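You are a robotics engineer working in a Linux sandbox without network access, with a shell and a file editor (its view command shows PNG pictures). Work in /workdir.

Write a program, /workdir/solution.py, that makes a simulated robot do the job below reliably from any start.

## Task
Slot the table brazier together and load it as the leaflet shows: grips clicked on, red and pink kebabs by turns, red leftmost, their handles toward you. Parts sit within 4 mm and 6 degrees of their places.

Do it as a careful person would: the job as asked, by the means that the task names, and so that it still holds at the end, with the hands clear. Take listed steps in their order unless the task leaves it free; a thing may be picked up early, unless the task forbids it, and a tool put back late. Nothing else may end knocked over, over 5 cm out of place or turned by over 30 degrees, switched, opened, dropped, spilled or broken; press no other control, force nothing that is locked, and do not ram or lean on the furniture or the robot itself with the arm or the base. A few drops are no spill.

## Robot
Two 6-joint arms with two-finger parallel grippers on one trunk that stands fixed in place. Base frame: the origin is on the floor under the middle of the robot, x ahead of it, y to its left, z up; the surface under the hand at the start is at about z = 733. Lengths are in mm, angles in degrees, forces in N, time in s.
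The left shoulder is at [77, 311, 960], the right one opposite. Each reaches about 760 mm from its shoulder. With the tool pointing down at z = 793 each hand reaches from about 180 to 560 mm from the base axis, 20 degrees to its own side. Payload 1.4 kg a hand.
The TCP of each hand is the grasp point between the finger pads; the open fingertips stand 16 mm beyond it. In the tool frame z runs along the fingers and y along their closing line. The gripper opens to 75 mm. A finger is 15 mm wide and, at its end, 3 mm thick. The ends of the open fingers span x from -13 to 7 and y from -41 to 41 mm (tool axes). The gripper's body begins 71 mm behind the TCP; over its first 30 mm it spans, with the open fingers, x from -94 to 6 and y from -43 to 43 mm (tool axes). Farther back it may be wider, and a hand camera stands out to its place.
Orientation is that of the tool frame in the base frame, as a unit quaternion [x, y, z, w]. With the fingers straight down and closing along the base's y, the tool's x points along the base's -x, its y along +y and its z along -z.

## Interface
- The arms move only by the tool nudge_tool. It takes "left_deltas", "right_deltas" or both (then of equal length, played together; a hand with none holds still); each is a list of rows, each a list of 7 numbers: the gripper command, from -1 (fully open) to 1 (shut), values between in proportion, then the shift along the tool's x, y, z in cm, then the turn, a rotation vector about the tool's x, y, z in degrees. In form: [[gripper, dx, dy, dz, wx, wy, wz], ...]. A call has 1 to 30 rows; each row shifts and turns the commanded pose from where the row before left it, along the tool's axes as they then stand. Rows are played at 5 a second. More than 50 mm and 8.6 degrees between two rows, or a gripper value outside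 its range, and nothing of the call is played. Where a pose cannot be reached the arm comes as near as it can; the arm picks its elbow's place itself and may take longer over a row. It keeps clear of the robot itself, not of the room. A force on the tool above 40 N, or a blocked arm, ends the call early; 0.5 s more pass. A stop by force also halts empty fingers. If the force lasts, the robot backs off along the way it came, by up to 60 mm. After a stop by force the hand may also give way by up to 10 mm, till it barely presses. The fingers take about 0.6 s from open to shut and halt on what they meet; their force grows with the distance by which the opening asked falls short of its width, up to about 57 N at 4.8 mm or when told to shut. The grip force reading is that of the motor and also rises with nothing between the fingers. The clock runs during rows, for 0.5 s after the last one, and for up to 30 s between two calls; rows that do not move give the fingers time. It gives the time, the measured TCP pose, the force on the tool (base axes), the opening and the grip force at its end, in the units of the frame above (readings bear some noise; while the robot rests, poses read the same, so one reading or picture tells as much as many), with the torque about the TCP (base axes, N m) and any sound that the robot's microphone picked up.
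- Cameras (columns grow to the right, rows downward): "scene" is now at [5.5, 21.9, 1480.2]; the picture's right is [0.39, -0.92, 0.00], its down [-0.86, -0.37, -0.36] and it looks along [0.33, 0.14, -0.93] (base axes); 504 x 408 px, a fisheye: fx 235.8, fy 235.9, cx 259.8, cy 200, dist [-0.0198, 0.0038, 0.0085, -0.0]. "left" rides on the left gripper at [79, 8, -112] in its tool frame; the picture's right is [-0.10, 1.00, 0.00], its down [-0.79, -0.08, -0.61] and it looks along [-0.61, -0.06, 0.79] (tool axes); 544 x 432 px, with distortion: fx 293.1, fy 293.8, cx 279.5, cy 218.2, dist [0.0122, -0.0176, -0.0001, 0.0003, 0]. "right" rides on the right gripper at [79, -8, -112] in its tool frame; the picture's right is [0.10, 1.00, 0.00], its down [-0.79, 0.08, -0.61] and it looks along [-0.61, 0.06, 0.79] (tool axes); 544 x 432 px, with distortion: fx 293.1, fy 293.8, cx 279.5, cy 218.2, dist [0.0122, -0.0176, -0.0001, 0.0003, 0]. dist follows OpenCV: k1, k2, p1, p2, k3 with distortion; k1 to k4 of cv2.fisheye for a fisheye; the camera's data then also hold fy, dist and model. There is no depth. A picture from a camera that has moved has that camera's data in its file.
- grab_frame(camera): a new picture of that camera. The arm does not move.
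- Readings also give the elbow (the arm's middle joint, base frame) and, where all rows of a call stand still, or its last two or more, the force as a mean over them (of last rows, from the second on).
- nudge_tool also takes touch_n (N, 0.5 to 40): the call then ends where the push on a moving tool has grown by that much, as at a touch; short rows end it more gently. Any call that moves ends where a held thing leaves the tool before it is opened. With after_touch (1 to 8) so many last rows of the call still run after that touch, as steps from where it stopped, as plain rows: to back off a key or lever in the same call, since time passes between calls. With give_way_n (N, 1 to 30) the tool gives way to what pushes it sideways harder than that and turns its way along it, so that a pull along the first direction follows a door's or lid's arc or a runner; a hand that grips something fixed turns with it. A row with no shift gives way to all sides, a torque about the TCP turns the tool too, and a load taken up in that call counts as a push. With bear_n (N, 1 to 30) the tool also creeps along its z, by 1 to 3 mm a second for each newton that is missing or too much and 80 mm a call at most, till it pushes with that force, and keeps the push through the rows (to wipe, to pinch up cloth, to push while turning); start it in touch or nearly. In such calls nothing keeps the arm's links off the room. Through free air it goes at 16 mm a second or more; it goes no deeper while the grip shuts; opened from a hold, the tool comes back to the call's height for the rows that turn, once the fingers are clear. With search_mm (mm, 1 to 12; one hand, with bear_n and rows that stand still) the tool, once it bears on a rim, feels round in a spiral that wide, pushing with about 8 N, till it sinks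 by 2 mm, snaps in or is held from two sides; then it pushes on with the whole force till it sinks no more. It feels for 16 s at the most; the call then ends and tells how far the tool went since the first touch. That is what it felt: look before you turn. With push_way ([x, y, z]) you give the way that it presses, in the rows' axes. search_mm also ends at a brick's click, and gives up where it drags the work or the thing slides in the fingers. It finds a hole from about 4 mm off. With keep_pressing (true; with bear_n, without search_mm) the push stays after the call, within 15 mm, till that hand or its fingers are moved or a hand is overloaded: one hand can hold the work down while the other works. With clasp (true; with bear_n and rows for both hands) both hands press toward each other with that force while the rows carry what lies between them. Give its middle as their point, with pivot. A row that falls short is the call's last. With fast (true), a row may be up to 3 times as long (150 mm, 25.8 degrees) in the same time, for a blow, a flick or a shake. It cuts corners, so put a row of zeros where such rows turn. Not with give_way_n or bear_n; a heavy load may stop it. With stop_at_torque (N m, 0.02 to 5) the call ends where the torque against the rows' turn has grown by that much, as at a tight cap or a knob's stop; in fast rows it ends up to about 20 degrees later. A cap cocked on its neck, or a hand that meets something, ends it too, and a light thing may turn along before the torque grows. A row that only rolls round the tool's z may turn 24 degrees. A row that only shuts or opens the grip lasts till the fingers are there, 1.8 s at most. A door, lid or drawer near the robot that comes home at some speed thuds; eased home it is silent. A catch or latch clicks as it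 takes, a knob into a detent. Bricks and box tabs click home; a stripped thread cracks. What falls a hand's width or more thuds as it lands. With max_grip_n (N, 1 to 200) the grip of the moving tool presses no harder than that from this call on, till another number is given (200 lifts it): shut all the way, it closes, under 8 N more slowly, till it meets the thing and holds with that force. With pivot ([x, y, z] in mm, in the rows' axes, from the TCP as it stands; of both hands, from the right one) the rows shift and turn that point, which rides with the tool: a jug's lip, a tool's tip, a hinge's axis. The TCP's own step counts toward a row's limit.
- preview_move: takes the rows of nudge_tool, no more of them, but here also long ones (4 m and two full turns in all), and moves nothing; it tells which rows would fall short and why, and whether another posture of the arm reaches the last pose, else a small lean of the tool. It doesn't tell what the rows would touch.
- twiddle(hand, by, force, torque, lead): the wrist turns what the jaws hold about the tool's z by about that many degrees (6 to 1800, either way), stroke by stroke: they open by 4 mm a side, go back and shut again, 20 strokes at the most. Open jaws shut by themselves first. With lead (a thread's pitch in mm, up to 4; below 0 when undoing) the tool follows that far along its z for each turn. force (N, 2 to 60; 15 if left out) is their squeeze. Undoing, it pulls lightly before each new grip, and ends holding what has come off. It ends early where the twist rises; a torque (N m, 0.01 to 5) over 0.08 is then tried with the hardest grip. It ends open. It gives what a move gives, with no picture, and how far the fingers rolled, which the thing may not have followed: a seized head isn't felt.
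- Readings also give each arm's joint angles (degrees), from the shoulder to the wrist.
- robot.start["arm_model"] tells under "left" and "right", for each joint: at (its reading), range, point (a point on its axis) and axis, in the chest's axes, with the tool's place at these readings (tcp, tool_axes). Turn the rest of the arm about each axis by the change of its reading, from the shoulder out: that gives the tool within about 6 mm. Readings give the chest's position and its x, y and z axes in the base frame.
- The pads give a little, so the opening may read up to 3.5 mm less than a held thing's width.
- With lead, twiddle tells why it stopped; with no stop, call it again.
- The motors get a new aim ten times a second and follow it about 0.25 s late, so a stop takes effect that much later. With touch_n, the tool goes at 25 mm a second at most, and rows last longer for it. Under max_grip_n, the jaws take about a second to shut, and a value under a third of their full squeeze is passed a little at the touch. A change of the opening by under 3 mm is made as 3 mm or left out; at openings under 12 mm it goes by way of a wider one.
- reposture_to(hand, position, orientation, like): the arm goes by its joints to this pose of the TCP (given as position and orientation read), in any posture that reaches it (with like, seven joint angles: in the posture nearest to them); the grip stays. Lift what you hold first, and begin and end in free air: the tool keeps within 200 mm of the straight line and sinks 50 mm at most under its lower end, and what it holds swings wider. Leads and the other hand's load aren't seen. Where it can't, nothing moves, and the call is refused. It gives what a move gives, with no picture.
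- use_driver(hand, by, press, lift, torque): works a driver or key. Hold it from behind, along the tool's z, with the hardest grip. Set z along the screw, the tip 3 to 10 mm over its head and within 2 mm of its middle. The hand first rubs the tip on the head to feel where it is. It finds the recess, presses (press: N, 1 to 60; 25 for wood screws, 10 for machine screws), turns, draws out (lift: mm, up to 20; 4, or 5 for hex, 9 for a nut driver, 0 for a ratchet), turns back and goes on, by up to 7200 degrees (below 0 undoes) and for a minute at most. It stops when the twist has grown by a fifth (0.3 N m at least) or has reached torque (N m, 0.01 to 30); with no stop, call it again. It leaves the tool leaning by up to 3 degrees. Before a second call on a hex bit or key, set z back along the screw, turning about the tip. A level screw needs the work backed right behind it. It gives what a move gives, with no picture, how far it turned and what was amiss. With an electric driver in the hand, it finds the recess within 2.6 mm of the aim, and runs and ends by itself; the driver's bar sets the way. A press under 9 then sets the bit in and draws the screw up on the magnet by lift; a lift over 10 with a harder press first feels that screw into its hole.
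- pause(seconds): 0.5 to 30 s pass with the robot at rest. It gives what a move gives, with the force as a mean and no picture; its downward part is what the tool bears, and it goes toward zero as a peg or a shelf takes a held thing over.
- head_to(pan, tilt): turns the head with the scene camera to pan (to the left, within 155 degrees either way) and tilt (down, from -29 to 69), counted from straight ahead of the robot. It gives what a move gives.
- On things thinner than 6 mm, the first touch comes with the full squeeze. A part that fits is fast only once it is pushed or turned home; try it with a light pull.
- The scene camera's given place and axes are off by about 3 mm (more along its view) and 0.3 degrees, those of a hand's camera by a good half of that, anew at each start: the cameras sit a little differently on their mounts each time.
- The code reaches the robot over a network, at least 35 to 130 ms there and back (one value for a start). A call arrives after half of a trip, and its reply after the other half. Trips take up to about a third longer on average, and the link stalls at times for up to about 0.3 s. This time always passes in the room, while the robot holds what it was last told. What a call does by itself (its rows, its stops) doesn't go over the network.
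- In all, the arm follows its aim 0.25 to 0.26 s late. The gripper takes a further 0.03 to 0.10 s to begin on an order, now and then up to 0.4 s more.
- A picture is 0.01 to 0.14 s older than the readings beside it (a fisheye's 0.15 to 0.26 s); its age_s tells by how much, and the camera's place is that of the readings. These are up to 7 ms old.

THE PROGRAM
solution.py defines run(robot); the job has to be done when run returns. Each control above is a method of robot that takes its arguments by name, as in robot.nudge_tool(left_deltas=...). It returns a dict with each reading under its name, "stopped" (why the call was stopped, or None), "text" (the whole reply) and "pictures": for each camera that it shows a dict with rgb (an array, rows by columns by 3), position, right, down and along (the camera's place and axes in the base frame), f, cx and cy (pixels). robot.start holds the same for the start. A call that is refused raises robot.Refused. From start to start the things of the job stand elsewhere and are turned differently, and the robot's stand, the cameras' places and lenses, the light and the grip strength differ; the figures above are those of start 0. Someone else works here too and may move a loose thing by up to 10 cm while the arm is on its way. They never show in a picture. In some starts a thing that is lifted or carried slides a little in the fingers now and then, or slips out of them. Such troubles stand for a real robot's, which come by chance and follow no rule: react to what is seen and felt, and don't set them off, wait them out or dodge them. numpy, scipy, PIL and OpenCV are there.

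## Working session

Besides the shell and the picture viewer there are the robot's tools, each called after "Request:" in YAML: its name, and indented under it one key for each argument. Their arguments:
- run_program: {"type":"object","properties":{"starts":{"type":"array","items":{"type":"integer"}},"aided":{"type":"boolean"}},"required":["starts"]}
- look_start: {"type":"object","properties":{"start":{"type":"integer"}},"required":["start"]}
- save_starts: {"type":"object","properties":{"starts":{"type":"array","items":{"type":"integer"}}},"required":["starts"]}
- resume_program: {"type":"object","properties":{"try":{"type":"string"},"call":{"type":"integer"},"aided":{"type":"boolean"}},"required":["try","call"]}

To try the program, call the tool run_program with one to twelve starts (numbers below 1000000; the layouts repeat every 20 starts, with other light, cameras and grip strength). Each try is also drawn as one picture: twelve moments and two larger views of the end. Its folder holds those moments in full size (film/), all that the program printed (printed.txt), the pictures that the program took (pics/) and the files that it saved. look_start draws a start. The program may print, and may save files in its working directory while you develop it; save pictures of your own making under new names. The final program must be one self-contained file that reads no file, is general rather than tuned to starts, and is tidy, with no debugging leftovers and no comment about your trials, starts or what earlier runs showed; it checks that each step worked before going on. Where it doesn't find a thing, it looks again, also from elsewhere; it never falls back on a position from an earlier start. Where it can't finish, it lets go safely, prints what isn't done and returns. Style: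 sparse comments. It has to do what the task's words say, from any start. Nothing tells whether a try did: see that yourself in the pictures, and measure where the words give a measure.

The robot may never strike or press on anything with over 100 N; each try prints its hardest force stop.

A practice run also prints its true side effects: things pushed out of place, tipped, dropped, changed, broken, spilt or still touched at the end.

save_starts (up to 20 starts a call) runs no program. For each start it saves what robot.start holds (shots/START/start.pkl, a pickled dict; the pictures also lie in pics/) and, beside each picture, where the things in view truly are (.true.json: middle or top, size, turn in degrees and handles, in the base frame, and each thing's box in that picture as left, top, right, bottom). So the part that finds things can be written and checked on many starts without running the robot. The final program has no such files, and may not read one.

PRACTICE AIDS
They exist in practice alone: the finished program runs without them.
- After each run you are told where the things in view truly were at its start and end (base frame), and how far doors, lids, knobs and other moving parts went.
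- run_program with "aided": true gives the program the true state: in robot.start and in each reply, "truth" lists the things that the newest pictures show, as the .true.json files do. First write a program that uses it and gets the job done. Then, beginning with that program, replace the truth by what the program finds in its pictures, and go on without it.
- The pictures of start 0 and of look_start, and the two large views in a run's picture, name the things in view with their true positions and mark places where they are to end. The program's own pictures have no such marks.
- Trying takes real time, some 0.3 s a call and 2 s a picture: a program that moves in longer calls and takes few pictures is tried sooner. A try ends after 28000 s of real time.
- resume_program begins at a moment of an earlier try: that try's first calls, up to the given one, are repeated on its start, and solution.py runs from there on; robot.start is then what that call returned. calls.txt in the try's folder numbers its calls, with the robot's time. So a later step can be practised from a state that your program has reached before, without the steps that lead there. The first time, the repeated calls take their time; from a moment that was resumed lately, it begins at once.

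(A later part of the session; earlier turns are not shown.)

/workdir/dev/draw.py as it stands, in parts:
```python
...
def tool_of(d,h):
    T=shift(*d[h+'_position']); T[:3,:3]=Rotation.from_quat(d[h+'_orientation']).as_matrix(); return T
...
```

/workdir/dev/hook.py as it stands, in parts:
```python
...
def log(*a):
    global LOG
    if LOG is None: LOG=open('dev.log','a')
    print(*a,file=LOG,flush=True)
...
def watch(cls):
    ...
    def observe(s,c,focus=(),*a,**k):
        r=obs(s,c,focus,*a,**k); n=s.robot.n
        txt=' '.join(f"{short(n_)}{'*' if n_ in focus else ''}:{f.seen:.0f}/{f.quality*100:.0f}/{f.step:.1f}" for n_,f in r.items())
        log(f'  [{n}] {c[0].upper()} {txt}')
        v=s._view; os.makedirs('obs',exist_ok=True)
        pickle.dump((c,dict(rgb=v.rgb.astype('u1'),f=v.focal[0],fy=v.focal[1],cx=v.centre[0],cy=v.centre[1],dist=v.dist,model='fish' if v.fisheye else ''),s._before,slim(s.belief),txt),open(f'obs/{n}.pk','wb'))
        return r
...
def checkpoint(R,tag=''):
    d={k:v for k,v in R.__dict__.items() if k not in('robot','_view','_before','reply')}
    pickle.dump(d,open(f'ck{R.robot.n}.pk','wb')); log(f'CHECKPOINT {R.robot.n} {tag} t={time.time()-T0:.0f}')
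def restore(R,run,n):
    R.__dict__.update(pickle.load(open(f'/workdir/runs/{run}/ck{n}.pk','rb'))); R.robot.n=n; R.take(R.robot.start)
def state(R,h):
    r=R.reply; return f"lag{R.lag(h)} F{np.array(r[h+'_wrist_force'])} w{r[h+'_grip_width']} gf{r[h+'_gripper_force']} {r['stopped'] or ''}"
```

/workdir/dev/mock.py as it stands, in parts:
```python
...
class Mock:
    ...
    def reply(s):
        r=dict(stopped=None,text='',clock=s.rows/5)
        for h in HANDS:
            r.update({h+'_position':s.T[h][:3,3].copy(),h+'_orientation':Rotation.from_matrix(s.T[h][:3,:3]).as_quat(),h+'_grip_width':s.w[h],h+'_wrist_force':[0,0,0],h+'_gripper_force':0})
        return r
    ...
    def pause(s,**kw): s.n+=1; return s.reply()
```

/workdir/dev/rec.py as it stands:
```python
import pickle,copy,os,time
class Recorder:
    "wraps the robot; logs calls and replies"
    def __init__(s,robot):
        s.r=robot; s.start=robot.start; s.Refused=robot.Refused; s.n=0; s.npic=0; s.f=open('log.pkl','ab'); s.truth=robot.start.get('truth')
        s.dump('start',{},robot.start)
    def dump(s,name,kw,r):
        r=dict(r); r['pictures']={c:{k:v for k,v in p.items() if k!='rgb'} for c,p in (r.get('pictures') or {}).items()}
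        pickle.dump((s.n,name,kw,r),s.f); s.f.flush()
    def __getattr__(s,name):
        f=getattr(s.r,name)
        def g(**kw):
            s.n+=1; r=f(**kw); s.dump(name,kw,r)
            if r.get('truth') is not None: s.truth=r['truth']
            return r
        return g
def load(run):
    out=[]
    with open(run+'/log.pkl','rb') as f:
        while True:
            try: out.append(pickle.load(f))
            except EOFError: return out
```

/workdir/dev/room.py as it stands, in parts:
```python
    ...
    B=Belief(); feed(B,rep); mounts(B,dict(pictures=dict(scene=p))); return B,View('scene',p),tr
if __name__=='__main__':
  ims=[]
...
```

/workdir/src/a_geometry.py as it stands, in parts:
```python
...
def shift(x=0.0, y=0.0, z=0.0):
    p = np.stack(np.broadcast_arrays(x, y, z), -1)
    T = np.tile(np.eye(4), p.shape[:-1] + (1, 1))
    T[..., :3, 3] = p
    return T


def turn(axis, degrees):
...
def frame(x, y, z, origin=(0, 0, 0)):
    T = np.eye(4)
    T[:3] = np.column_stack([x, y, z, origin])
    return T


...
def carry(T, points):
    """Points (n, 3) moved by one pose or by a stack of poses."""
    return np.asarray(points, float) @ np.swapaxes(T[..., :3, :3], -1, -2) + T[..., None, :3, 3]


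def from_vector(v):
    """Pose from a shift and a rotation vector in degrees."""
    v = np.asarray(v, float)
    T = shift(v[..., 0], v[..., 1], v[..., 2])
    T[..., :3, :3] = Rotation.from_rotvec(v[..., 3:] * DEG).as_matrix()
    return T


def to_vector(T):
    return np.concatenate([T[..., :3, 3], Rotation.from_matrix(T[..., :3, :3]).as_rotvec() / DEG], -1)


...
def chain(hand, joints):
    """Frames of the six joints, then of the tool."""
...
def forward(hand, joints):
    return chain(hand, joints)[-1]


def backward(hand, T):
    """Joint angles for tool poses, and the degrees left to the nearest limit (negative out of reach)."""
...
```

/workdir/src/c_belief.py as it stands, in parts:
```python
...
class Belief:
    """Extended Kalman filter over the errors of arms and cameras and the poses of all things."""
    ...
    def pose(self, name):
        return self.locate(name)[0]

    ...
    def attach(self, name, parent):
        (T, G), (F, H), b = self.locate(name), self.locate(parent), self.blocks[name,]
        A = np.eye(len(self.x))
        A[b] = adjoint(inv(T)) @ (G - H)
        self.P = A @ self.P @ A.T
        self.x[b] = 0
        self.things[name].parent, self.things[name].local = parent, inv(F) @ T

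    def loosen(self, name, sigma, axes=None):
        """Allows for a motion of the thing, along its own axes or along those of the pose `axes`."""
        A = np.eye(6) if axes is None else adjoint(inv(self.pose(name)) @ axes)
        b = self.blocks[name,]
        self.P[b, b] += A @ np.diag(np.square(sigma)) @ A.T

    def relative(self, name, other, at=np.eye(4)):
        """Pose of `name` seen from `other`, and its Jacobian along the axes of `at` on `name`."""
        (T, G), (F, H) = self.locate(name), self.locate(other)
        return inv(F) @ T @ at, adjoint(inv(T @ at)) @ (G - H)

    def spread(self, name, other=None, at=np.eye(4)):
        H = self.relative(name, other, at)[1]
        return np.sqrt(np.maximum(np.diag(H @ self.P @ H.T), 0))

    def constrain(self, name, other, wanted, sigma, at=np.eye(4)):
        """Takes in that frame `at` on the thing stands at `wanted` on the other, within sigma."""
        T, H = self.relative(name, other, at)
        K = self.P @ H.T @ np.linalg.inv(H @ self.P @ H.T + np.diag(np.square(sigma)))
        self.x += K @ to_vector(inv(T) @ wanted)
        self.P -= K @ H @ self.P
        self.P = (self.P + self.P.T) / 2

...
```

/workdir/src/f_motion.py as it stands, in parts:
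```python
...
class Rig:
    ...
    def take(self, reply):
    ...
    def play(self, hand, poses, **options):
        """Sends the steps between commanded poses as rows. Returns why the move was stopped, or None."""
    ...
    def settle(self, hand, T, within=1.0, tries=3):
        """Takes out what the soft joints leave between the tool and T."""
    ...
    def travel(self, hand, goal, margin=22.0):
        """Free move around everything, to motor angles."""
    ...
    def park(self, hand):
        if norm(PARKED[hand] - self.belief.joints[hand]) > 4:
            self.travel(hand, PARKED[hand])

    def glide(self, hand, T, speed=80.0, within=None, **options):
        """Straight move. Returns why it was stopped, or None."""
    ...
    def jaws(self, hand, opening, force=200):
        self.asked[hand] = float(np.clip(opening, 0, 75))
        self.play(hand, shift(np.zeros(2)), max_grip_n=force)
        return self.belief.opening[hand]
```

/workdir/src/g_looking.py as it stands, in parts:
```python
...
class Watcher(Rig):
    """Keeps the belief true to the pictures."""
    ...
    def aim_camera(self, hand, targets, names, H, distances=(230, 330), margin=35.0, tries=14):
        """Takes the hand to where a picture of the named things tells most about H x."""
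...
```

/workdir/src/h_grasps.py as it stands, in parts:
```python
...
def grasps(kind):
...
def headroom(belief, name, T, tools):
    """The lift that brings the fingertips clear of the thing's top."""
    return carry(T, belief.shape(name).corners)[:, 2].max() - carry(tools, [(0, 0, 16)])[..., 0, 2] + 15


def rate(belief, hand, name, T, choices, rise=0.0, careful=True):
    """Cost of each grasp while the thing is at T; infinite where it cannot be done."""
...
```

```bash
cd /workdir && cat runs/011_start19/dev.log; head -12 runs/011_start19/calls.txt | cut -c1-200
```

```text
  [5] S G:63/86/0.6 T:12/95/1.0 E2:12/85/0.8 E1:14/84/0.8 B:14/98/0.7 r1:10/95/0.3 r2:10/95/0.3 p1:10/91/0.2 p3:10/85/0.3 r3:10/86/0.3 p2:10/79/0.2 Q2:8/96/0.3
  [7] L G:85/76/0.7 S2:24/79/0.1 S1:51/84/0.5 E1:16/92/0.3 E2:8/63/0.8 B:15/91/0.4
  [9] L G:45/82/1.1 S2:36/83/1.1 E1:21/94/1.5 S1:40/86/0.9 Q2:15/97/0.8 B:14/94/1.4
  [11] L B:26/98/1.7 T:7/69/0.4 Q2:10/100/0.9
  [13] L G:96/84/0.9 B:24/98/1.0 Q2:18/93/1.4 Q1:15/98/0.4 S1:28/84/0.9 E2:10/83/1.0
  [15] L G:98/75/2.3 S2:39/85/1.6 S1:56/85/0.9 E1:12/86/0.5
  [17] L Q2:23/97/0.5 Q1:17/97/1.7 G:12/49/0.9 B:16/100/0.5 g1:12/92/0.9 r3:14/64/0.3
left [ 0.4  0.6  0.   1.  -1.9 -0.3] [-0.   0.   0.1  0.7] [ 5.9  3.3 -1.  -0.2 -1.3  0. ] [ 0. -0. -0.  0.  0. -0.] [-0.2 -0.2  0.9 -0.1  0.2  0.2] lag[0. 0. 0.] F[-0.2 -0.8 -1.9] w74.9 gf0.0 
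  [20] R T:15/100/0.4 E2:17/82/0.4 r1:20/72/0.3 r2:18/72/0.2 B:20/95/0.3 p1:18/95/0.3
  [22] R Q1:21/95/1.6 r1:15/95/1.2 T:10/100/0.6 B:16/96/0.9
  [24] R G:16/88/1.0 Q1:20/98/2.9 r1:21/85/0.7 B:21/92/1.0 T:10/100/1.0 r2:12/84/0.7
  [26] R G:22/94/0.7 B:19/92/1.5 Q2:16/98/1.9 E2:11/68/0.7 E1:10/75/0.7
  [28] R T:19/95/1.8 r1:27/80/1.2 r2:26/81/0.9 Q1:18/96/1.1 p1:18/84/1.1 g1:8/93/1.9
  [30] R G:95/79/1.0 Q1:21/92/1.9 Q2:18/90/0.6 E1:22/86/1.1 S1:32/89/0.7 S2:29/85/0.7
right [-0.   0.6 -0.6  3.1 -0.3  2.2] [-0.   0.   0.   0.3] [ 9.9 -0.9 -4.6  0.1 -1.2 -0. ] [-0. -0. -0. -0. -0. -0.] [-0.   1.4  0.8 -0.2  0.1  0. ] lag[0. 0. 0.] F[ 2.2 -1.6  1.3] w74.9 gf0.1 
CHECKPOINT 31 calibrated t=55
1 2.6 s nudge_tool
2 5.3 s nudge_tool
3 6.5 s head_to
4 6.6 s grab_frame
5 6.7 s grab_frame
6 10.3 s nudge_tool
7 10.5 s grab_frame
8 15.4 s nudge_tool
9 15.5 s grab_frame
10 19.7 s nudge_tool
11 19.8 s grab_frame
12 26.2 s nudge_tool
```

```bash
cd /workdir && cat > solution.py <<'E'
import sys; sys.path[:0]=['/workdir/src','/workdir/dev']
from h_grasps import *
from hook import *
watch(Watcher)
def tr(R,key):
    return [(t['centre'],t['yaw'],t['tilt']) for t in R.robot.truth if key in t['name']]
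def run(robot):
    R=Watcher(Recorder(robot)); restore(R,'011_start19',31); B=R.belief; h='left'
    name='end_plate1'; G=[g for g in grasps('end_plate') if g.style=='flat']
    seats=[shift(a*END_X,0,FLOOR)@turn('z',b) for a in (1,-1) for b in (90,-90)]
    seats=sorted(seats,key=lambda S:(B.pose('base')@S)[1,3])[:2]
    c0=rate(B,h,name,B.pose(name),G,50); cs=np.array([rate(B,h,name,B.pose('base')@S,G,50) for S in seats])+c0+[g.cost for g in G]
    i,k=np.unravel_index(cs.argmin(),cs.shape); g,S=G[k],seats[i]; log(cs.min(),to_vector(g.T))
    R.jaws(h,g.opening)
    T=lambda z=0:shift(z=z)@B.pose(name)@g.T
    up=headroom(B,name,B.pose(name),T())
    R.go(h,T(up)); log('at standoff',to_vector(inv(T(up))@B.pose(h)),state(R,h))
    R.observe(h,[name]); log('err',to_vector(inv(T(up))@B.pose(h)),B.spread(name,h,g.T))
    R.settle(h,T(up)); log('err',to_vector(inv(T(up))@B.pose(h)))
    R.glide(h,T(),60); log('at grasp',to_vector(inv(T())@B.pose(h)),state(R,h))
    R.observe(h,[name]); log('err',to_vector(inv(T())@B.pose(h)),B.spread(name,h,g.T))
    R.jaws(h,0); log('closed',to_vector(inv(T())@B.pose(h)),state(R,h))
    B.attach(name,h); B.loosen(name,[.5,3,.5,3,1,3],B.pose(h)); B.constrain(name,h,np.eye(4),[99,.3,99,.4,99,.6],g.T)
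    A=shift(z=50)@B.pose(h); R.glide(h,A,60); log('lifted',to_vector(inv(A)@B.pose(h)),state(R,h))
    R.observe(h,[name]); log('inhand',to_vector(B.relative(name,h,g.T)[0]),B.spread(name,h,g.T))
    T=lambda z=0:shift(z=z)@B.pose('base')@S@inv(B.relative(name,h)[0])
    err=lambda z:(to_vector(inv(shift(z=z)@S)@B.relative(name,'base')[0]),B.spread(name,'base'))
    R.go(h,T(50)); log('above',*err(50),state(R,h))
    R.observe(h,[name,'base']); log('own',*err(50))
    B.loosen(name,[1,.3,1,.3,1,.3],B.pose(h))
    R.aim_camera('right',carry(B.pose('base')@S,[(0,0,40)]),[name,'base'],B.relative(name,'base')[1],(200,320))
    R.observe('right',[name,'base']); log('helper',*err(50))
    R.glide(h,T(31),60,within=.7); log('near',*err(31),state(R,h))
    R.observe('right',[name,'base']); R.observe(h,[name,'base']); log('both',*err(31))
    R.settle(h,T(31),.7); log('near',*err(31),state(R,h))
    for z in (17,5,0,-3,-6,-9):
        R.glide(h,T(z),40,contact=True); log('z',z,*err(0),state(R,h))
    R.observe('right',[name,'base']); log('helper',*err(0))
    R.glide(h,T(-1),40,contact=True); log('back',*err(0),state(R,h))
    B.attach(name,'base'); B.loosen(name,[1,1,1,2,.5,.5])
    R.jaws(h,g.opening); log('open',state(R,h))
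    R.glide(h,shift(z=60)@B.pose(h),80); R.observe('right',[name,'base']); R.observe(h,[name,'base']); log('after',*err(0)); log(tr(R,'end plate'),tr(R,'base'))
    R.park('right'); checkpoint(R,'plate 1')
E
```

```text
(no output)
```

Request:
resume_program:
  try: "011_start19"
  call: 31
  aided: true

```text
start 19: the program ran to its end; ended at 118 s after 37 calls; force stops 0; side effects: none; picture: runs/012_start19/film.png
truly, at the start (base frame, mm): brazier base middle [527.0, 58.0, 747.0], turned -93.0 degrees; brazier end plate middle [550.0, 380.0, 801.0], turned -90.0 degrees; notched side plate middle [440.0, 380.0, 776.0], turned -90.0 degrees; brazier end plate middle [688.0, 409.0, 744.0], turned -76.0 degrees; notched side plate middle [495.0, 380.0, 776.0], turned -90.0 degrees; coal grate middle [319.0, 430.0, 749.0], turned -88.0 degrees; charcoal briquette middle [360.0, -56.0, 749.0], turned 69.0 degrees; charcoal briquette middle [299.0, 97.0, 749.0], turned 174.0 degrees; lamb cube kebab middle [504.0, -218.0, 751.0], turned -84.0 degrees; minced kebab middle [514.0, -312.0, 751.0], turned -84.0 degrees; lamb cube kebab middle [509.0, -265.0, 751.0], turned -84.0 degrees; minced kebab middle [528.0, -452.0, 751.0], turned -84.0 degrees; lamb cube kebab middle [523.0, -405.0, 751.0], turned -84.0 degrees; minced kebab middle [519.0, -358.0, 751.0], turned -84.0 degrees; wooden carrying grip middle [308.0, -206.0, 739.0], turned 64.0 degrees; wooden carrying grip middle [273.0, -313.0, 746.0], turned -94.0 degrees
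truly, at the end (base frame, mm): brazier base middle [527.0, 58.0, 747.0], turned -93.0 degrees; brazier end plate middle [520.0, -64.0, 804.0], turned 177.0 degrees; notched side plate middle [440.0, 380.0, 776.0], turned -90.0 degrees; brazier end plate middle [688.0, 409.0, 744.0], turned -76.0 degrees; notched side plate middle [495.0, 380.0, 776.0], turned -90.0 degrees; coal grate middle [319.0, 430.0, 749.0], turned -88.0 degrees; charcoal briquette middle [360.0, -56.0, 749.0], turned 69.0 degrees; charcoal briquette middle [299.0, 97.0, 749.0], turned 174.0 degrees; lamb cube kebab middle [504.0, -218.0, 751.0], turned -84.0 degrees; minced kebab middle [514.0, -312.0, 751.0], turned -84.0 degrees; lamb cube kebab middle [509.0, -265.0, 751.0], turned -84.0 degrees; minced kebab middle [528.0, -452.0, 751.0], turned -84.0 degrees; lamb cube kebab middle [523.0, -405.0, 751.0], turned -84.0 degrees; minced kebab middle [519.0, -358.0, 751.0], turned -84.0 degrees; wooden carrying grip middle [308.0, -206.0, 739.0], turned 64.0 degrees; wooden carrying grip middle [273.0, -313.0, 746.0], turned -94.0 degrees
```

```bash
cd /workdir && cat $(ls -d runs/* | tail -1)/dev.log
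```

```text
2.719977442499278 [ 39.    0.   86.9 173.9   0.  -46.6]
at standoff [-1.8 -2.1 -0.4  0.5  0.3 -0.4] lag[ 0. -0. -0.] F[-9.1  1.4 -1.4] w24.2 gf0.1 
  [34] L G:71/55/0.6 E2:34/57/1.1 S1:46/91/1.8 E1*:43/86/0.9
err [-2.2 -1.9  0.1  0.6  0.2 -0.3] [0.3 0.2 0.5 0.1 0.2 0.2]
err [-0.2 -0.1 -1.3  0.1  0.1  0. ]
at grasp [-0.4  2.   0.2 -0.1  0.1  0. ] lag[-0.  0.  0.] F[ 0.  -1.4  1. ] w24.2 gf0.0 
  [39] L E2:39/49/0.3 S1:58/80/1.4 G:19/45/0.8 E1*:52/87/0.6
err [-0.8  2.1  0.6 -0.1  0.   0. ] [0.2 0.1 0.4 0.1 0.2 0.1]
closed [-0.   0.5  1.3 -0.1  0.   0. ] lag[ 1.6 -0.3 -1. ] F[-7.3  0.6  0.7] w2.7 gf53.1 
lifted [ 4.6 -0.3  0.8 -0.3  1.1  0.2] lag[0. 0. 0.] F[-0.9  0.2 -6.8] w2.7 gf53.2 
  [42] L G:69/50/1.8 E2:40/53/1.5 S1:51/85/1.7 E1*:37/91/0.6
inhand [ 0.1 -0.  -1.3 -0.   0.3  0.1] [0.3 0.2 0.6 0.1 0.4 0.2]
above [ 10.4  -6.4 -12.1  -1.7  -1.8  -0.5] [1.2 1.1 1.2 0.2 0.4 0.2] lag[-0.  0. -0.] F[-3.1  3.6 -3.8] w2.7 gf53.4 
  [44] L T:11/90/1.9 r1:16/76/0.5 r2:11/53/0.9 E1*:37/91/0.3 B*:12/94/0.4
own [  9.8  -4.4 -10.7  -1.4  -1.6  -0.5] [0.8 0.3 0.5 0.1 0.3 0.2]
  [46] R G:30/73/0.6 Q2:20/94/1.0 Q1:16/99/0.8 E1*:40/92/1.4 B*:14/88/0.6
helper [  8.5  -8.1 -10.6  -1.6  -1.   -0.5] [0.5 1.2 0.6 0.4 0.3 0.5]
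near [-2.2  2.2  2.4  0.5  0.  -0.1] [0.7 1.3 0.8 0.4 0.3 0.6] lag[-0.  0.  0.] F[-6.7  6.7 -4.9] w2.7 gf53.1 
  [51] R G:35/78/0.7 Q2:20/93/0.9 Q1:16/99/0.8 E1*:41/88/1.3 B*:13/76/0.3
  [52] L T:11/90/0.4 r1:16/78/0.4 r2:11/60/0.2 E1*:36/91/1.0 B*:8/100/0.6
both [-2.5  6.   3.   0.6  0.1 -0.2] [1.7 0.4 0.8 0.3 0.4 0.5]
near [-0.3  0.1 -1.5 -0.3  0.1  0.3] [1.7 0.6 0.9 0.3 0.4 0.5] lag[ 0. -0. -0.] F[-5.4  4.6 -4.5] w2.7 gf52.8 
z 17 [ 0.3  0.1 18.   0.1 -0.2 -0.1] [1.7 0.7 1.  0.3 0.4 0.5] lag[-0.1  0.   1.1] F[-2.   1.1 -3. ] w2.7 gf52.9 
z 5 [ 0.7  0.2  6.   0.1 -0.1 -0.1] [1.7 0.7 1.  0.3 0.4 0.5] lag[-0.4 -0.1  1.1] F[ 0.6  0.  -2.4] w2.7 gf53.2 
z 0 [ 0.1 -0.3  3.2 -0.1 -0.  -0. ] [1.7 0.7 1.  0.4 0.4 0.5] lag[-0.   0.3  3.3] F[-4.7  3.8  0. ] w2.7 gf53.3 
z -3 [ 0.4 -0.   2.7  0.  -0.  -0.2] [1.7 0.7 1.  0.4 0.4 0.5] lag[-0.3  0.3  5.8] F[ 4.4 -5.6  7. ] w2.7 gf52.5 
z -6 [ 0.5 -0.2  1.7 -0.1 -0.  -0.2] [1.7 0.8 1.  0.4 0.4 0.5] lag[-0.4  0.3  7.8] F[-2.9  1.3  7.8] w2.7 gf53.2 
z -9 [-0.2 -0.7  1.2 -0.2  0.2 -0.1] [1.7 0.8 1.  0.4 0.4 0.5] lag[ 0.   0.7 10.2] F[-7.3  5.3 10.4] w2.7 gf53.0 
  [62] R G:36/72/0.1 Q2:20/95/0.8 Q1:16/99/0.7 E1*:41/83/2.9 B*:11/81/1.5
helper [-1.1  0.3  4.2  0.3  0.  -0.5] [0.4 0.5 0.6 0.3 0.3 0.4]
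back [-0.8  1.4  6.9  0.3  0.2 -0.5] [0.5 0.5 0.6 0.3 0.3 0.4] lag[ 0.6 -0.6  7.8] F[-8.7  9.3 -2.1] w2.7 gf53.0 
open lag[ 7.3 -4.3 11.3] F[-0.1  1.4 -0.4] w23.8 gf0.0 
  [66] R G:35/70/0.4 Q2:20/94/0.9 Q1:16/99/0.5 E1*:45/92/2.0 B*:11/83/0.7
  [67] L T:10/88/1.6 r1:13/84/1.5 r2:11/81/0.4 E1*:32/94/2.3 B*:13/100/2.1
after [-0.5  0.3  5.2  0.5 -0.4 -0.3] [0.3 0.3 0.4 0.2 0.2 0.2]
[([520.0, -64.0, 804.0], 177.0, 0), ([688.0, 409.0, 744.0], -76.0, 99)] [([527.0, 58.0, 747.0], -93.0, 0)]
CHECKPOINT 68 plate 1 t=94
```

```bash
cd /workdir && cat > dev/servo.py <<'E'
from mock import *
from h_grasps import *
import rec
def series(runs,h):
    C=None; out=[]
    for run in runs:
        for n,name,kw,r in rec.load('/workdir/runs/'+run):
            if C is None: C=tool_of(r,h); prev=backward(h,C)[0]; drag=np.zeros(6)
            if name=='nudge_tool' and h+'_deltas' in kw:
                for row in kw[h+'_deltas']: C=C@from_vector(np.array(row[1:])*(10,10,10,1,1,1))
                out.append((n,C,tool_of(r,h),r))
    return out
if __name__=='__main__':
    np.set_printoptions(precision=2)
    B=Belief(); h='left'; prev=None
    for n,C,T,r in series(sys.argv[1:],h):
        qc,q=backward(h,C)[0],backward(h,T)[0]; fr=chain(h,q)
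        p=T[:3,3]; tau=[np.cross(p-f[:3,3],-UP)@f[:3,'xyz'.index(l[0])]*.00981 for f,l in zip(fr,LINKS)]
        print(n,q-qc,'dq',np.round(q-prev,1) if prev is not None else '','tau/kg',np.round(tau[1:],1),r[h+'_grip_width']); prev=q
E
cd dev && python3 servo.py 011_start19 012_start19
```

```text
1 [ 0.   -0.1   0.08 -0.11  0.17  0.51] dq  tau/kg [ 1.2  2.3 -0.1  0.   0. ] 74.9
6 [-0.02 -0.13  0.25  0.12  0.42 -0.33] dq [ 22.4  37.6 -17.9 -13.  -31.7  54. ] tau/kg [ 2.7  2.2 -0.2  0.6  0.1] 74.9
8 [-0.04  0.1  -0.13  0.35 -0.29 -0.34] dq [-44.5 -18.   32.2 -42.6   5.7  32.5] tau/kg [ 3.1  3.4  1.1  0.3 -0.2] 74.9
10 [-0.01 -0.11 -0.36  0.54 -0.44 -0.08] dq [-72.8  52.2 -51.6  12.5  61.2  -9.7] tau/kg [ 4.5  2.7  0.4 -1.2 -0.2] 74.9
12 [-0.02  0.13 -0.16 -0.03  0.1   0.47] dq [  -1.5  -42.5   28.4   25.5   -9.2 -156.2] tau/kg [ 2.7  2.5  0.1 -0.3 -0. ] 74.9
14 [-0.01 -0.22 -0.09 -0.03 -0.37  0.05] dq [41.7 11.2 -5.5  6.2 16.2 34.3] tau/kg [ 2.5  1.8 -0.6 -0.9 -0.2] 74.9
16 [-0.08  0.18 -0.16  0.39  0.28 -0.4 ] dq [-26.8 -21.3  23.7 -29.3 -34.8  26.2] tau/kg [ 2.5  2.7  0.4 -0.1 -0. ] 74.9
18 [-0.84  0.21 -0.02 -0.08  0.56 -0.77] dq [ 80.5 -18.7  -9.8  40.5  -7.1  18.2] tau/kg [ 1.2  2.3 -0.1 -0.  -0. ] 74.9
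32 [-0.67 -0.05  0.   -0.01  0.35 -0.6 ] dq [ 0.2 -0.3  0.   0.1 -0.2  0.2] tau/kg [ 1.2  2.3 -0.1  0.   0. ] 24.2
33 [-0.1  -0.08 -0.25  0.07 -0.34  0.33] dq [-42.2  79.2 -72.5  -0.9  31.9 -90. ] tau/kg [ 4.6  2.5  0.1 -0.5  0. ] 24.2
35 [-0.01 -0.07 -0.24 -0.07 -0.36  0.5 ] dq [-0.2  0.4 -0.5  1.4  0.2 -0.2] tau/kg [ 4.6  2.5  0.  -0.5  0. ] 24.2
36 [-0.09  0.41 -0.54  0.52 -0.12  0.16] dq [-0.2  0.5 -0.3 -0.4  0.3 -0.5] tau/kg [ 4.6  2.5  0.  -0.5  0. ] 24.2
37 [-0.14  0.72 -1.1   0.66  0.26 -0.32] dq [ 0.1 -0.5  0.1  0.1 -0.3  0.4] tau/kg [ 4.6  2.5  0.  -0.5  0. ] 24.2
38 [-0.04 -0.34  0.12  0.12 -0.24 -0.08] dq [  0.1   0.6  14.3 -14.9  -0.    0.1] tau/kg [ 4.6  2.5  0.  -0.5  0. ] 24.2
40 [-0.07  0.2  -0.68  0.39 -0.24 -0.12] dq [-0.   0.5 -0.8  0.3  0.  -0. ] tau/kg [ 4.6  2.5  0.  -0.5  0. ] 2.7
41 [-0.04  0.65 -0.33  0.12 -1.34  0.14] dq [-0.1 -0.8 -9.5 10.7 -1.1 -0. ] tau/kg [ 4.6  2.5  0.  -0.5  0. ] 2.7
43 [-0.15  0.2   0.1   2.03 -0.87 -0.37] dq [-43.7  -0.1   2.7 -26.  -10.2  53.8] tau/kg [ 5.2  3.1  0.6 -0.3 -0. ] 2.7
47 [-0.14  0.37 -0.35  2.65 -0.85  0.17] dq [ 0.2  1.2  0.4 -2.6 -0.4 -0.6] tau/kg [ 5.3  3.1  0.7 -0.3  0. ] 2.7
48 [-0.12  0.91 -0.58  2.58 -0.98  0.25] dq [-0.1 -0.2  0.2 -0.9 -0.1  0. ] tau/kg [ 5.3  3.2  0.7 -0.3  0. ] 2.7
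49 [-0.16  0.55  0.15  1.77 -1.22  0.18] dq [ 0.  -0.5  0.8 -0.1  0.3 -0.2] tau/kg [ 5.3  3.2  0.7 -0.3  0. ] 2.7
50 [-0.02  0.39 -0.36  2.03 -1.19 -0.03] dq [ 0.1  0.6 -1.7  0.6 -0.6  0.2] tau/kg [ 5.3  3.2  0.7 -0.3  0. ] 2.7
53 [-0.1   0.48  0.4   1.89 -1.31 -0.28] dq [ 0.  -1.2  3.4 -1.5  0.8 -0. ] tau/kg [ 5.3  3.1  0.7 -0.3  0. ] 2.7
54 [-0.01  0.01  0.46  1.59 -1.06 -0.16] dq [ 0.2  0.2 -1.5  0.9 -0.6  0.2] tau/kg [ 5.3  3.2  0.7 -0.3  0. ] 2.7
55 [-0.14  0.52 -0.54  2.49 -1.11  0.06] dq [-0.3  0.6 -0.4  0.1  0.7 -0.4] tau/kg [ 5.3  3.1  0.7 -0.3  0. ] 2.7
56 [-0.15  0.52 -0.61  2.75 -0.82 -0.42] dq [ 0.2 -0.   2.6 -2.8 -0.6  0.3] tau/kg [ 5.3  3.1  0.7 -0.3  0. ] 2.7
57 [-0.17  0.16 -0.17  2.54 -0.79 -0.4 ] dq [-0.1  0.5  1.8 -2.3  0.  -0. ] tau/kg [ 5.3  3.1  0.7 -0.3  0. ] 2.7
58 [-0.17 -0.01 -0.34  2.86 -0.64 -0.33] dq [ 0.   0.2  0.3 -0.5  0.2  0. ] tau/kg [ 5.3  3.1  0.7 -0.3  0. ] 2.7
59 [-0.17 -0.34 -0.28  3.04 -0.76 -0.2 ] dq [-0.  -0.1  0.4 -0.3 -0.1  0.1] tau/kg [ 5.3  3.1  0.7 -0.3  0. ] 2.7
60 [-0.21 -0.42 -0.59  3.53 -0.66 -0.21] dq [-0.   0.1 -0.  -0.   0.1 -0. ] tau/kg [ 5.3  3.1  0.7 -0.3  0. ] 2.7
61 [-0.23 -0.68 -0.6   3.69 -0.43 -0.14] dq [-0.  -0.   0.3 -0.3  0.2  0.1] tau/kg [ 5.3  3.1  0.7 -0.3  0. ] 2.7
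63 [-0.13 -0.14  0.14  2.22 -1.41  0.51] dq [-0.2 -0.1 -0.3  0.4  0.2 -0.1] tau/kg [ 5.3  3.1  0.7 -0.3  0. ] 2.7
64 [-0.23 -0.12 -0.01  0.53 -0.26  0.22] dq [-0.1  0.  -0.2 -1.7  1.2 -0.3] tau/kg [ 5.4  3.2  0.8 -0.3  0. ] 23.8
65 [-0.07  0.28 -0.16  0.09 -0.48 -0.19] dq [  0.1  -2.5 -10.   10.1   0.6   0.3] tau/kg [ 5.4  3.3  0.9 -0.3  0. ] 23.8
```

```bash
cd /workdir/dev && cat > t8.py <<'E'
from servo import *
np.set_printoptions(precision=2)
S=series(['011_start19','012_start19'],'left'); h='left'
for (n0,C0,T0,r0),(n,C,T,r) in zip(S,S[1:]):
    if n in (35,36,37,38,47,48,49,50,53,54,55):
        print(n,'cmd',backward(h,C)[0]-backward(h,C0)[0],C[:3,3]-C0[:3,3],'meas',backward(h,T)[0]-backward(h,T0)[0],T[:3,3]-T0[:3,3],'dt %.1f'%(r['clock']-r0['clock']))
print(S[10][3]['text']); print(backward(h,S[10][2])[0])
E
python3 t8.py
```

```text
35 cmd [-0.3   0.44 -0.53  1.49  0.19 -0.34] [-4.17 -1.95 -1.11] meas [-0.22  0.45 -0.51  1.36  0.17 -0.16] [-3.9 -1.3 -1.3] dt 1.4
36 cmd [-0.08 -0.03 -0.03 -0.94  0.03 -0.16] [ 4.24 -0.7   0.4 ] meas [-0.15  0.45 -0.33 -0.35  0.26 -0.51] [ 2.7 -0.6 -2. ] dt 1.1
37 cmd [ 0.11 -0.82  0.67 -0.03 -0.72  0.86] [-2.27 -1.06  3.11] meas [ 0.05 -0.51  0.11  0.1  -0.33  0.39] [-0.6 -0.5  3.4] dt 1.0
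38 cmd [  0.03   1.71  13.12 -14.34   0.49  -0.13] [ -0.9    1.73 -71.01] meas [  0.14   0.64  14.33 -14.88  -0.     0.11] [ -2.1   1.2 -68.1] dt 2.4
47 cmd [ 0.23  1.06  0.85 -3.23 -0.39 -1.14] [  6.14  -5.45 -10.89] meas [ 0.23  1.23  0.4  -2.61 -0.38 -0.61] [  5.6  -4.4 -10.9] dt 7.5
48 cmd [-0.12 -0.74  0.41 -0.8   0.02 -0.04] [ 1.13 -2.79  5.88] meas [-0.11 -0.19  0.18 -0.88 -0.11  0.04] [ 1.3 -3.2  1.8] dt 1.0
49 cmd [ 0.07 -0.1   0.11  0.69  0.54 -0.12] [-0.71  3.8  -0.36] meas [ 0.03 -0.47  0.83 -0.12  0.29 -0.18] [-0.9  2.4  0. ] dt 1.0
50 cmd [ 0.    0.79 -1.19  0.3  -0.64  0.43] [ 0.73 -2.88 -1.45] meas [ 0.15  0.63 -1.7   0.56 -0.6   0.22] [ 2.7 -2.9  2.6] dt 1.0
53 cmd [ 0.09 -1.27  2.63 -1.4   0.91  0.19] [-0.33  5.4  -0.64] meas [ 0.01 -1.17  3.38 -1.54  0.79 -0.05] [-3.1  6.4 -5.7] dt 1.8
54 cmd [ 0.08  0.66 -1.54  1.23 -0.85  0.1 ] [-0.55 -1.71  0.39] meas [ 0.17  0.19 -1.47  0.93 -0.6   0.22] [ 1.7 -1.6  5. ] dt 1.0
55 cmd [-0.12  0.13  0.65 -0.76  0.71 -0.64] [ 0.49  0.16 -3.48] meas [-0.26  0.63 -0.36  0.13  0.66 -0.42] [-0.5 -0.7 -3.7] dt 1.1
clock: 73.6
left_position: [548.3, 341.4, 894.3]
left_orientation: [-0.676, 0.683, 0.192, 0.199]
left_wrist_force: [-8.6, 1.6, -1.1]
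left_torque: [-0.06, 0.0, -0.02]
left_grip_width: 24.2
left_gripper_force: 0.0
left_joint angles: [1.2, 54.6, 0.0, 44.8, 80.6, 122.1, 90.5]
left_elbow: [294.9, 295.1, 1113.1]
right_position: [165.1, -393.1, 999.0]
right_orientation: [0.357, 0.932, -0.016, 0.059]
right_wrist_force: [0.9, -0.6, 0.4]
right_torque: [0.03, -0.02, -0.02]
right_grip_width: 74.9
right_gripper_force: 0.1
right_joint angles: [-42.2, -25.5, 0.0, 119.1, 79.4, 89.3, -0.4]
right_elbow: [-9.0, -236.8, 1197.9]
left joints allow a turn about the tool's z of: [20.0, -20.0]
chest position: [0.2, -0.0, 960.0]
chest axes: [[1.0, 0.0, 0.0], [0.0, 1.0, 0.0], [0.0, 0.0, 1.0]]
head pan, tilt: [0.1, 58.0]
[ -1.14  54.53 -45.18  80.53  32.11 -90.52]
```

```bash
cd /workdir/dev && cat > t8.py <<'E'
from servo import *
np.set_printoptions(precision=2)
h='left'; M=None
for run in ['011_start19','012_start19']:
  for n,name,kw,r in rec.load('/workdir/runs/'+run):
    if h+'_position' in r: T=tool_of(r,h)
    p=r['pictures'].get(h)
    if p:
        C=frame(p['right'],p['down'],p['along'],p['position']); C[:3,:3]=Rotation.from_matrix(C[:3,:3]).as_matrix()
        if M is None: M=inv(T)@C; print(p)
        print(n,to_vector(inv(T)@C@inv(M)),backward(h,C@inv(M))[0]-backward(h,T)[0],p.get('age_s'))
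    if n in (36,37): print(np.array(kw['left_deltas']),r['left_orientation'],r['left_joint angles'])
E
python3 t8.py
```

```text
{'position': array([ 204.9,  435.7, 1062.6]), 'right': array([0.09, 1.  , 0.  ]), 'down': array([ 0.79, -0.08,  0.61]), 'along': array([ 0.6 , -0.05, -0.8 ]), 'f': 293.1, 'cx': 279.5, 'cy': 218.2, 'fy': 293.8, 'dist': array([ 0.01, -0.02, -0.  ,  0.  ,  0.  ]), 'model': 'radial', 'age_s': 0.028}
0 [-0. -0.  0.  0.  0.  0.] [-0.  0. -0.  0.  0. -0.] 0.028
7 [ 0.19  0.56 -0.4  -0.09 -0.07  0.07] [ 0.11 -0.03  0.   -0.04 -0.01  0.13] 0.031
9 [ 0.36 -1.25 -0.48 -0.07 -0.04  0.02] [ 0.12 -0.29  0.38 -0.11 -0.09  0.1 ] 0.032
11 [-1.39 -0.72 -0.37 -0.02 -0.08  0.1 ] [-0.16 -0.03  0.19 -0.09 -0.03 -0.07] 0.032
13 [ 0.37  0.34 -0.49 -0.17 -0.04  0.09] [-0.14  0.08 -0.15  0.31  0.08 -0.14] 0.034
15 [ 0.3  -0.72 -0.39 -0.15 -0.06  0.04] [-0.21  0.2  -0.11  0.19  0.12 -0.3 ] 0.024
17 [ 0.22 -0.32 -0.35 -0.15 -0.09 -0.01] [-0.2  -0.09  0.03  0.05  0.24 -0.2 ] 0.025
34 [ 0.34  0.45 -0.11 -0.09 -0.13 -0.05] [-0.09 -0.    0.05  0.11  0.13 -0.21] 0.021
[[ 0.36  0.04 -0.42 -0.07  0.89 -0.01 -0.63]
 [ 0.36  0.    0.    0.    0.    0.    0.  ]] [-0.678, 0.68, 0.191, 0.203] [1.3, 54.9, 0.0, 44.7, 80.0, 122.3, 91.0]
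[[ 0.36 -0.08  0.22 -0.32  0.09  0.72  0.67]
 [ 0.36 -0.    0.    0.    0.    0.    0.  ]] [-0.677, 0.682, 0.188, 0.202] [1.2, 54.4, 0.0, 44.8, 80.1, 122.0, 90.6]
39 [ 0.58  0.44 -0.18 -0.06 -0.11  0.  ] [-0.11 -0.    0.06  0.09  0.11 -0.17] 0.046
42 [ 0.3   0.56 -0.17 -0.07 -0.17 -0.07] [-0.1  -0.08  0.18  0.05  0.17 -0.23] 0.026
44 [ 0.69 -0.13 -0.49 -0.08 -0.12 -0.06] [-0.11 -0.25  0.47 -0.24  0.18 -0.15] 0.037
52 [ 0.6   0.16 -0.6  -0.14 -0.12 -0.01] [-0.11 -0.24  0.43 -0.16  0.23 -0.11] 0.03
67 [ 0.43  0.05 -0.45 -0.11 -0.11 -0.02] [-0.09 -0.19  0.36 -0.16  0.19 -0.09] 0.027
```

```bash
cd /workdir && cp solution.py dev/exp_plate1.py && cat > solution.py <<'E'
import sys; sys.path[:0]=['/workdir/src','/workdir/dev']
from h_grasps import *
from hook import *
def run(robot):
    R=Watcher(Recorder(robot)); restore(R,'011_start19',31); B=R.belief; h='left'
    np.set_printoptions(precision=2)
    q0=np.array([-5,45,-25,55,20,-60.]); R.travel(h,q0); C=q0.copy(); J=lambda:np.array(R.reply[h+'_joint angles'])[[0,1,3,4,5,6]]*[-1,1,1,1,1,-1]
    j0=J(); p0=R.tool[h][:3,3]; log(B.joints[h]-q0)
    for k in range(3):
        R.take(R.robot.pause(seconds=1)); log('pause',J()-j0,R.tool[h][:3,3]-p0)
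    for j,rows in ((1,1),(2,1),(3,1),(1,4)):
        for d in (.3,.3,.3,.3,-.3,-.3,-.3,-.3,-.3,-.3,.3,.3):
            N=C.copy(); N[j]+=d
            R.play(h,forward(h,np.vstack([np.linspace(C,N,rows+1),N]))); C=N
            log(j,'%.1f'%(C-q0)[j],J()-j0,R.tool[h][:3,3]-p0)
        R.take(R.robot.pause(seconds=2)); log('pause',J()-j0,R.tool[h][:3,3]-p0)
E
cd dev; python3 - <<'E'
from mock import *
import glob
np.set_printoptions(precision=3)
for h in HANDS:
    V=[]
    for f in glob.glob('/workdir/shots/*/start.pkl'):
        d=pickle.load(open(f,'rb')); p=d['pictures'][h]; C=frame(p['right'],p['down'],p['along'],p['position']); C[:3,:3]=Rotation.from_matrix(C[:3,:3]).as_matrix()
        V.append(to_vector(inv(tool_of(d,h))@C))
    print(h,np.mean(V,0),np.std(V,0),list(p['right']))
E
```

```text
left [  78.908    7.601 -110.447  -28.455  -31.352   91.751] [0.435 0.315 0.325 0.099 0.077 0.05 ] [np.float64(0.1033), np.float64(0.9946), np.float64(0.0058)]
right [  79.062   -7.697 -112.125  -30.556  -27.731   81.09 ] [0.462 0.495 0.143 0.073 0.083 0.062] [np.float64(-0.0922), np.float64(0.9957), np.float64(-0.0104)]
```

Request:
resume_program:
  try: "011_start19"
  call: 31

```text
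start 19: the program ran to its end; ended at 143 s after 56 calls; force stops 0; side effects: none; picture: runs/013_start19/film.png
truly, at the start (base frame, mm): brazier base middle [527.0, 58.0, 747.0], turned -93.0 degrees; brazier end plate middle [550.0, 380.0, 801.0], turned -90.0 degrees; notched side plate middle [440.0, 380.0, 776.0], turned -90.0 degrees; brazier end plate middle [688.0, 409.0, 744.0], turned -76.0 degrees; notched side plate middle [495.0, 380.0, 776.0], turned -90.0 degrees; coal grate middle [319.0, 430.0, 749.0], turned -88.0 degrees; charcoal briquette middle [360.0, -56.0, 749.0], turned 69.0 degrees; charcoal briquette middle [299.0, 97.0, 749.0], turned 174.0 degrees; lamb cube kebab middle [504.0, -218.0, 751.0], turned -84.0 degrees; minced kebab middle [514.0, -312.0, 751.0], turned -84.0 degrees; lamb cube kebab middle [509.0, -265.0, 751.0], turned -84.0 degrees; minced kebab middle [528.0, -452.0, 751.0], turned -84.0 degrees; lamb cube kebab middle [523.0, -405.0, 751.0], turned -84.0 degrees; minced kebab middle [519.0, -358.0, 751.0], turned -84.0 degrees; wooden carrying grip middle [308.0, -206.0, 739.0], turned 64.0 degrees; wooden carrying grip middle [273.0, -313.0, 746.0], turned -94.0 degrees
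truly, at the end (base frame, mm): brazier base middle [527.0, 58.0, 747.0], turned -93.0 degrees; brazier end plate middle [550.0, 380.0, 801.0], turned -90.0 degrees; notched side plate middle [440.0, 380.0, 776.0], turned -90.0 degrees; brazier end plate middle [688.0, 409.0, 744.0], turned -76.0 degrees; notched side plate middle [495.0, 380.0, 776.0], turned -90.0 degrees; coal grate middle [319.0, 430.0, 749.0], turned -88.0 degrees; charcoal briquette middle [360.0, -56.0, 749.0], turned 69.0 degrees; charcoal briquette middle [299.0, 97.0, 749.0], turned 174.0 degrees; lamb cube kebab middle [504.0, -218.0, 751.0], turned -84.0 degrees; minced kebab middle [514.0, -312.0, 751.0], turned -84.0 degrees; lamb cube kebab middle [509.0, -265.0, 751.0], turned -84.0 degrees; minced kebab middle [528.0, -452.0, 751.0], turned -84.0 degrees; lamb cube kebab middle [523.0, -405.0, 751.0], turned -84.0 degrees; minced kebab middle [519.0, -358.0, 751.0], turned -84.0 degrees; wooden carrying grip middle [308.0, -206.0, 739.0], turned 64.0 degrees; wooden carrying grip middle [273.0, -313.0, 746.0], turned -94.0 degrees
```

```bash
cd /workdir && cat $(ls -d runs/* | tail -1)/dev.log
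```

```text
[ 0.24  0.4  -0.85  0.01 -0.19 -0.01]
pause [ 0.   0.  -0.1  0.   0.   0. ] [0.1 0.1 0. ]
pause [ 0.   0.  -0.1  0.   0.   0. ] [0.1 0.1 0. ]
pause [ 0.   0.1 -0.1  0.   0.   0. ] [0.2 0.1 0. ]
1 0.3 [ 0.   0.   0.4 -0.1  0.   0. ] [-1.6  0.3 -2.1]
1 0.6 [ 0.   0.1  0.8 -0.6  0.   0. ] [-1.2  0.3 -4.4]
1 0.9 [ 0.   0.4  0.8 -0.7  0.   0. ] [-2.   0.5 -7. ]
1 1.2 [ 0.   0.7  0.9 -0.8  0.   0. ] [-2.3  0.4 -9.7]
1 0.9 [ 0.   0.7  0.4 -0.3  0.   0. ] [-1.8  0.5 -7.5]
1 0.6 [ 0.   0.6  0.4 -0.1  0.   0. ] [-2.   0.5 -6.6]
1 0.3 [ 0.   0.2  0.8 -0.3  0.   0. ] [-2.5  0.9 -5.1]
1 0.0 [ 0.   0.2  0.4 -0.1  0.   0. ] [-1.5  0.3 -2.9]
1 -0.3 [ 0.  -0.2  0.3  0.   0.   0. ] [-0.9  0.3  0.6]
1 -0.6 [ 0.  -0.7  0.5  0.   0.   0. ] [-1.3  0.2  3.6]
1 -0.3 [ 0.  -0.8  1.1 -0.4  0.   0. ] [-2.3  0.   1.2]
1 0.0 [ 0.  -0.6  0.8 -0.2  0.  -0.2] [-1.9  0.1  1.1]
pause [ 0.  -0.6  0.8 -0.2  0.  -0.2] [-2.   0.1  0.8]
2 0.3 [ 0.  -0.4  0.9 -0.2  0.2 -0.2] [-2.9  0.4 -1.5]
2 0.6 [ 0.  -0.3  1.2 -0.2  0.2 -0.2] [-4.2  1.2 -3.2]
2 0.9 [ 0.  -0.4  1.9 -0.4  0.2 -0.2] [-6.5  1.1 -5.9]
2 1.2 [ 0.  -0.4  2.2 -0.4  0.2 -0.2] [-7.8  1.4 -7.4]
2 0.9 [ 0.  -0.3  1.6 -0.3  0.2 -0.2] [-5.4  1.  -4.9]
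2 0.6 [-0.1 -0.3  1.2 -0.1  0.2 -0.2] [-4.6  0.5 -3.6]
2 0.3 [-0.1 -0.3  1.  -0.2  0.2 -0.2] [-3.1  0.4 -2. ]
2 0.0 [-0.1 -0.2  0.2  0.1  0.2 -0.2] [-1.   0.   1.2]
2 -0.3 [-0.1 -0.2  0.2  0.   0.2 -0.2] [-0.5 -0.4  1.1]
2 -0.6 [-0.1 -0.2  0.1  0.   0.2 -0.2] [ 0.  -0.2  1.6]
2 -0.3 [-0.1 -0.3  0.7 -0.4  0.2 -0.2] [-1.  -0.3 -0.3]
2 0.0 [-0.1 -0.3  0.7 -0.3  0.2 -0.2] [-1.4  0.4 -0.5]
pause [-0.1 -0.3  0.7 -0.3  0.2 -0.2] [-1.4  0.4 -0.5]
3 0.3 [-0.1 -0.2  0.2  0.3  0.2 -0.2] [-2.1  0.3  0.8]
3 0.6 [-0.1 -0.3  0.6  0.4  0.2 -0.2] [-3.9  0.3 -1. ]
3 0.9 [ 0.  -0.2  0.6  0.8  0.2 -0.2] [-5.4  1.  -1.2]
3 1.2 [ 0.  -0.3  1.   0.7  0.2 -0.2] [-7.1  1.1 -2.8]
3 0.9 [ 0.  -0.2  0.4  0.8  0.2 -0.2] [-4.7  0.9 -0.5]
3 0.6 [-0.1 -0.2  0.1  0.7  0.2 -0.2] [-3.4  0.6  0.3]
3 0.3 [-0.1 -0.3  0.7  0.2  0.2 -0.2] [-3.6  0.3 -1.3]
3 0.0 [-0.1 -0.2  0.6  0.1  0.2 -0.2] [-3.1  0.2 -0.9]
3 -0.3 [-0.1 -0.2  0.2  0.   0.2 -0.2] [-0.9  0.3  0.5]
3 -0.6 [ 0.  -0.3  0.6 -0.5  0.2 -0.2] [-0.5  0.9 -0.5]
3 -0.3 [-0.1 -0.3  0.7 -0.5  0.2 -0.2] [-0.6  0.4 -0.4]
3 0.0 [-0.1 -0.4  1.  -0.5  0.2 -0.2] [-1.8  0.  -1.5]
pause [-0.1 -0.4  1.  -0.5  0.2 -0.2] [-1.7  0.  -1.2]
1 0.3 [-0.1 -0.1  0.4  0.   0.2 -0.2] [-2.  -0.1 -1.2]
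1 0.6 [-0.1  0.   0.6  0.   0.2 -0.2] [-2.8  0.2 -3.3]
1 0.9 [-0.1  0.6  0.1  0.2  0.2 -0.2] [-2.4  0.3 -6. ]
1 1.2 [-0.1  0.8  0.2  0.2  0.2 -0.2] [-2.9  0.1 -7.3]
1 0.9 [-0.1  0.7  0.2  0.3  0.2 -0.2] [-3.   0.1 -6.8]
1 0.6 [-0.1  0.7  0.   0.4  0.2 -0.2] [-2.6 -0.1 -6.2]
1 0.3 [-0.1  0.6  0.1  0.2  0.2 -0.2] [-2.3 -0.4 -5.1]
1 0.0 [-0.1 -0.1  0.5  0.1  0.2 -0.2] [-2.7  0.1 -2.1]
1 -0.3 [-0.1 -0.2  0.3 -0.1  0.2 -0.2] [-0.9  0.1  0. ]
1 -0.6 [-0.1 -0.8  0.9 -0.3  0.2 -0.2] [-1.6  0.3  3. ]
1 -0.3 [-0.1 -0.7  0.8 -0.2  0.2 -0.2] [-1.8  0.5  2.3]
1 0.0 [-0.1 -0.7  1.1 -0.4  0.2 -0.2] [-2.1  0.4  0.5]
pause [-0.1 -0.7  1.1 -0.4  0.2 -0.2] [-2.2  0.4  0.4]
```

```bash
cd /workdir && cat > solution.py <<'E'
import sys; sys.path[:0]=['/workdir/src','/workdir/dev']
from h_grasps import *
from hook import *
def run(robot):
    R=Watcher(Recorder(robot)); restore(R,'011_start19',31); B=R.belief; h='left'
    np.set_printoptions(precision=1,linewidth=200)
    q0=np.array([-5,45,-25,55,20,-60.]); R.travel(h,q0); C=forward(h,q0)
    p0=R.tool[h][:3,3]
    def test(tag,zs,n=8,**kw):
        out=[]
        for k in range(n):
            R.play(h,shift(z=np.array(zs,float))@C,**kw); out.append(np.r_[R.tool[h][:3,3]-p0])
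        out=np.array(out); log(tag,'x',out[:,0],'z',out[:,2],'std',out.std(0))
    test('zero',[0,0,0])
    test('zero long',[0]*6)
    test('down fast',[0,10,20,10,0,0])
    test('down rest4',[0,10,20,10,0,0,0,0,0])
    test('down slow',[0,10,20,12,6,3,1.5,.7,.3,0])
    test('up slow',-np.array([0,10,20,12,6,3,1.5,.7,.3,0]))
    test('up fast',-np.array([0,10,20,10,0,0]))
    test('tiny',[0,.2,0,0])
    test('touch',[0,5,0,0],touch_n=30)
E
cd dev; python3 - <<'E'
from mock import *
import rec
np.set_printoptions(precision=2)
for h in HANDS:
  V=[]
  for run in ['011_start19','012_start19']:
    for n,name,kw,r in rec.load('/workdir/runs/'+run):
        if h+'_position' in r: T=tool_of(r,h)
        p=r['pictures'].get(h)
        if p:
            C=frame(p['right'],p['down'],p['along'],p['position']); C[:3,:3]=Rotation.from_matrix(C[:3,:3]).as_matrix(); V.append(to_vector(inv(T)@C))
  print(h,V[0],np.median(V[1:],0),np.std(V[1:],0))
E
```

```text
left [  79.34    7.88 -110.98  -28.32  -31.35   91.74] [  79.86    7.73 -111.29  -28.48  -31.36   91.76] [0.54 0.55 0.18 0.05 0.04 0.06]
right [  78.5    -7.46 -112.26  -30.53  -27.66   81.19] [  78.84   -7.81 -111.91  -30.59  -27.72   81.11] [0.25 0.24 0.15 0.04 0.06 0.03]
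```

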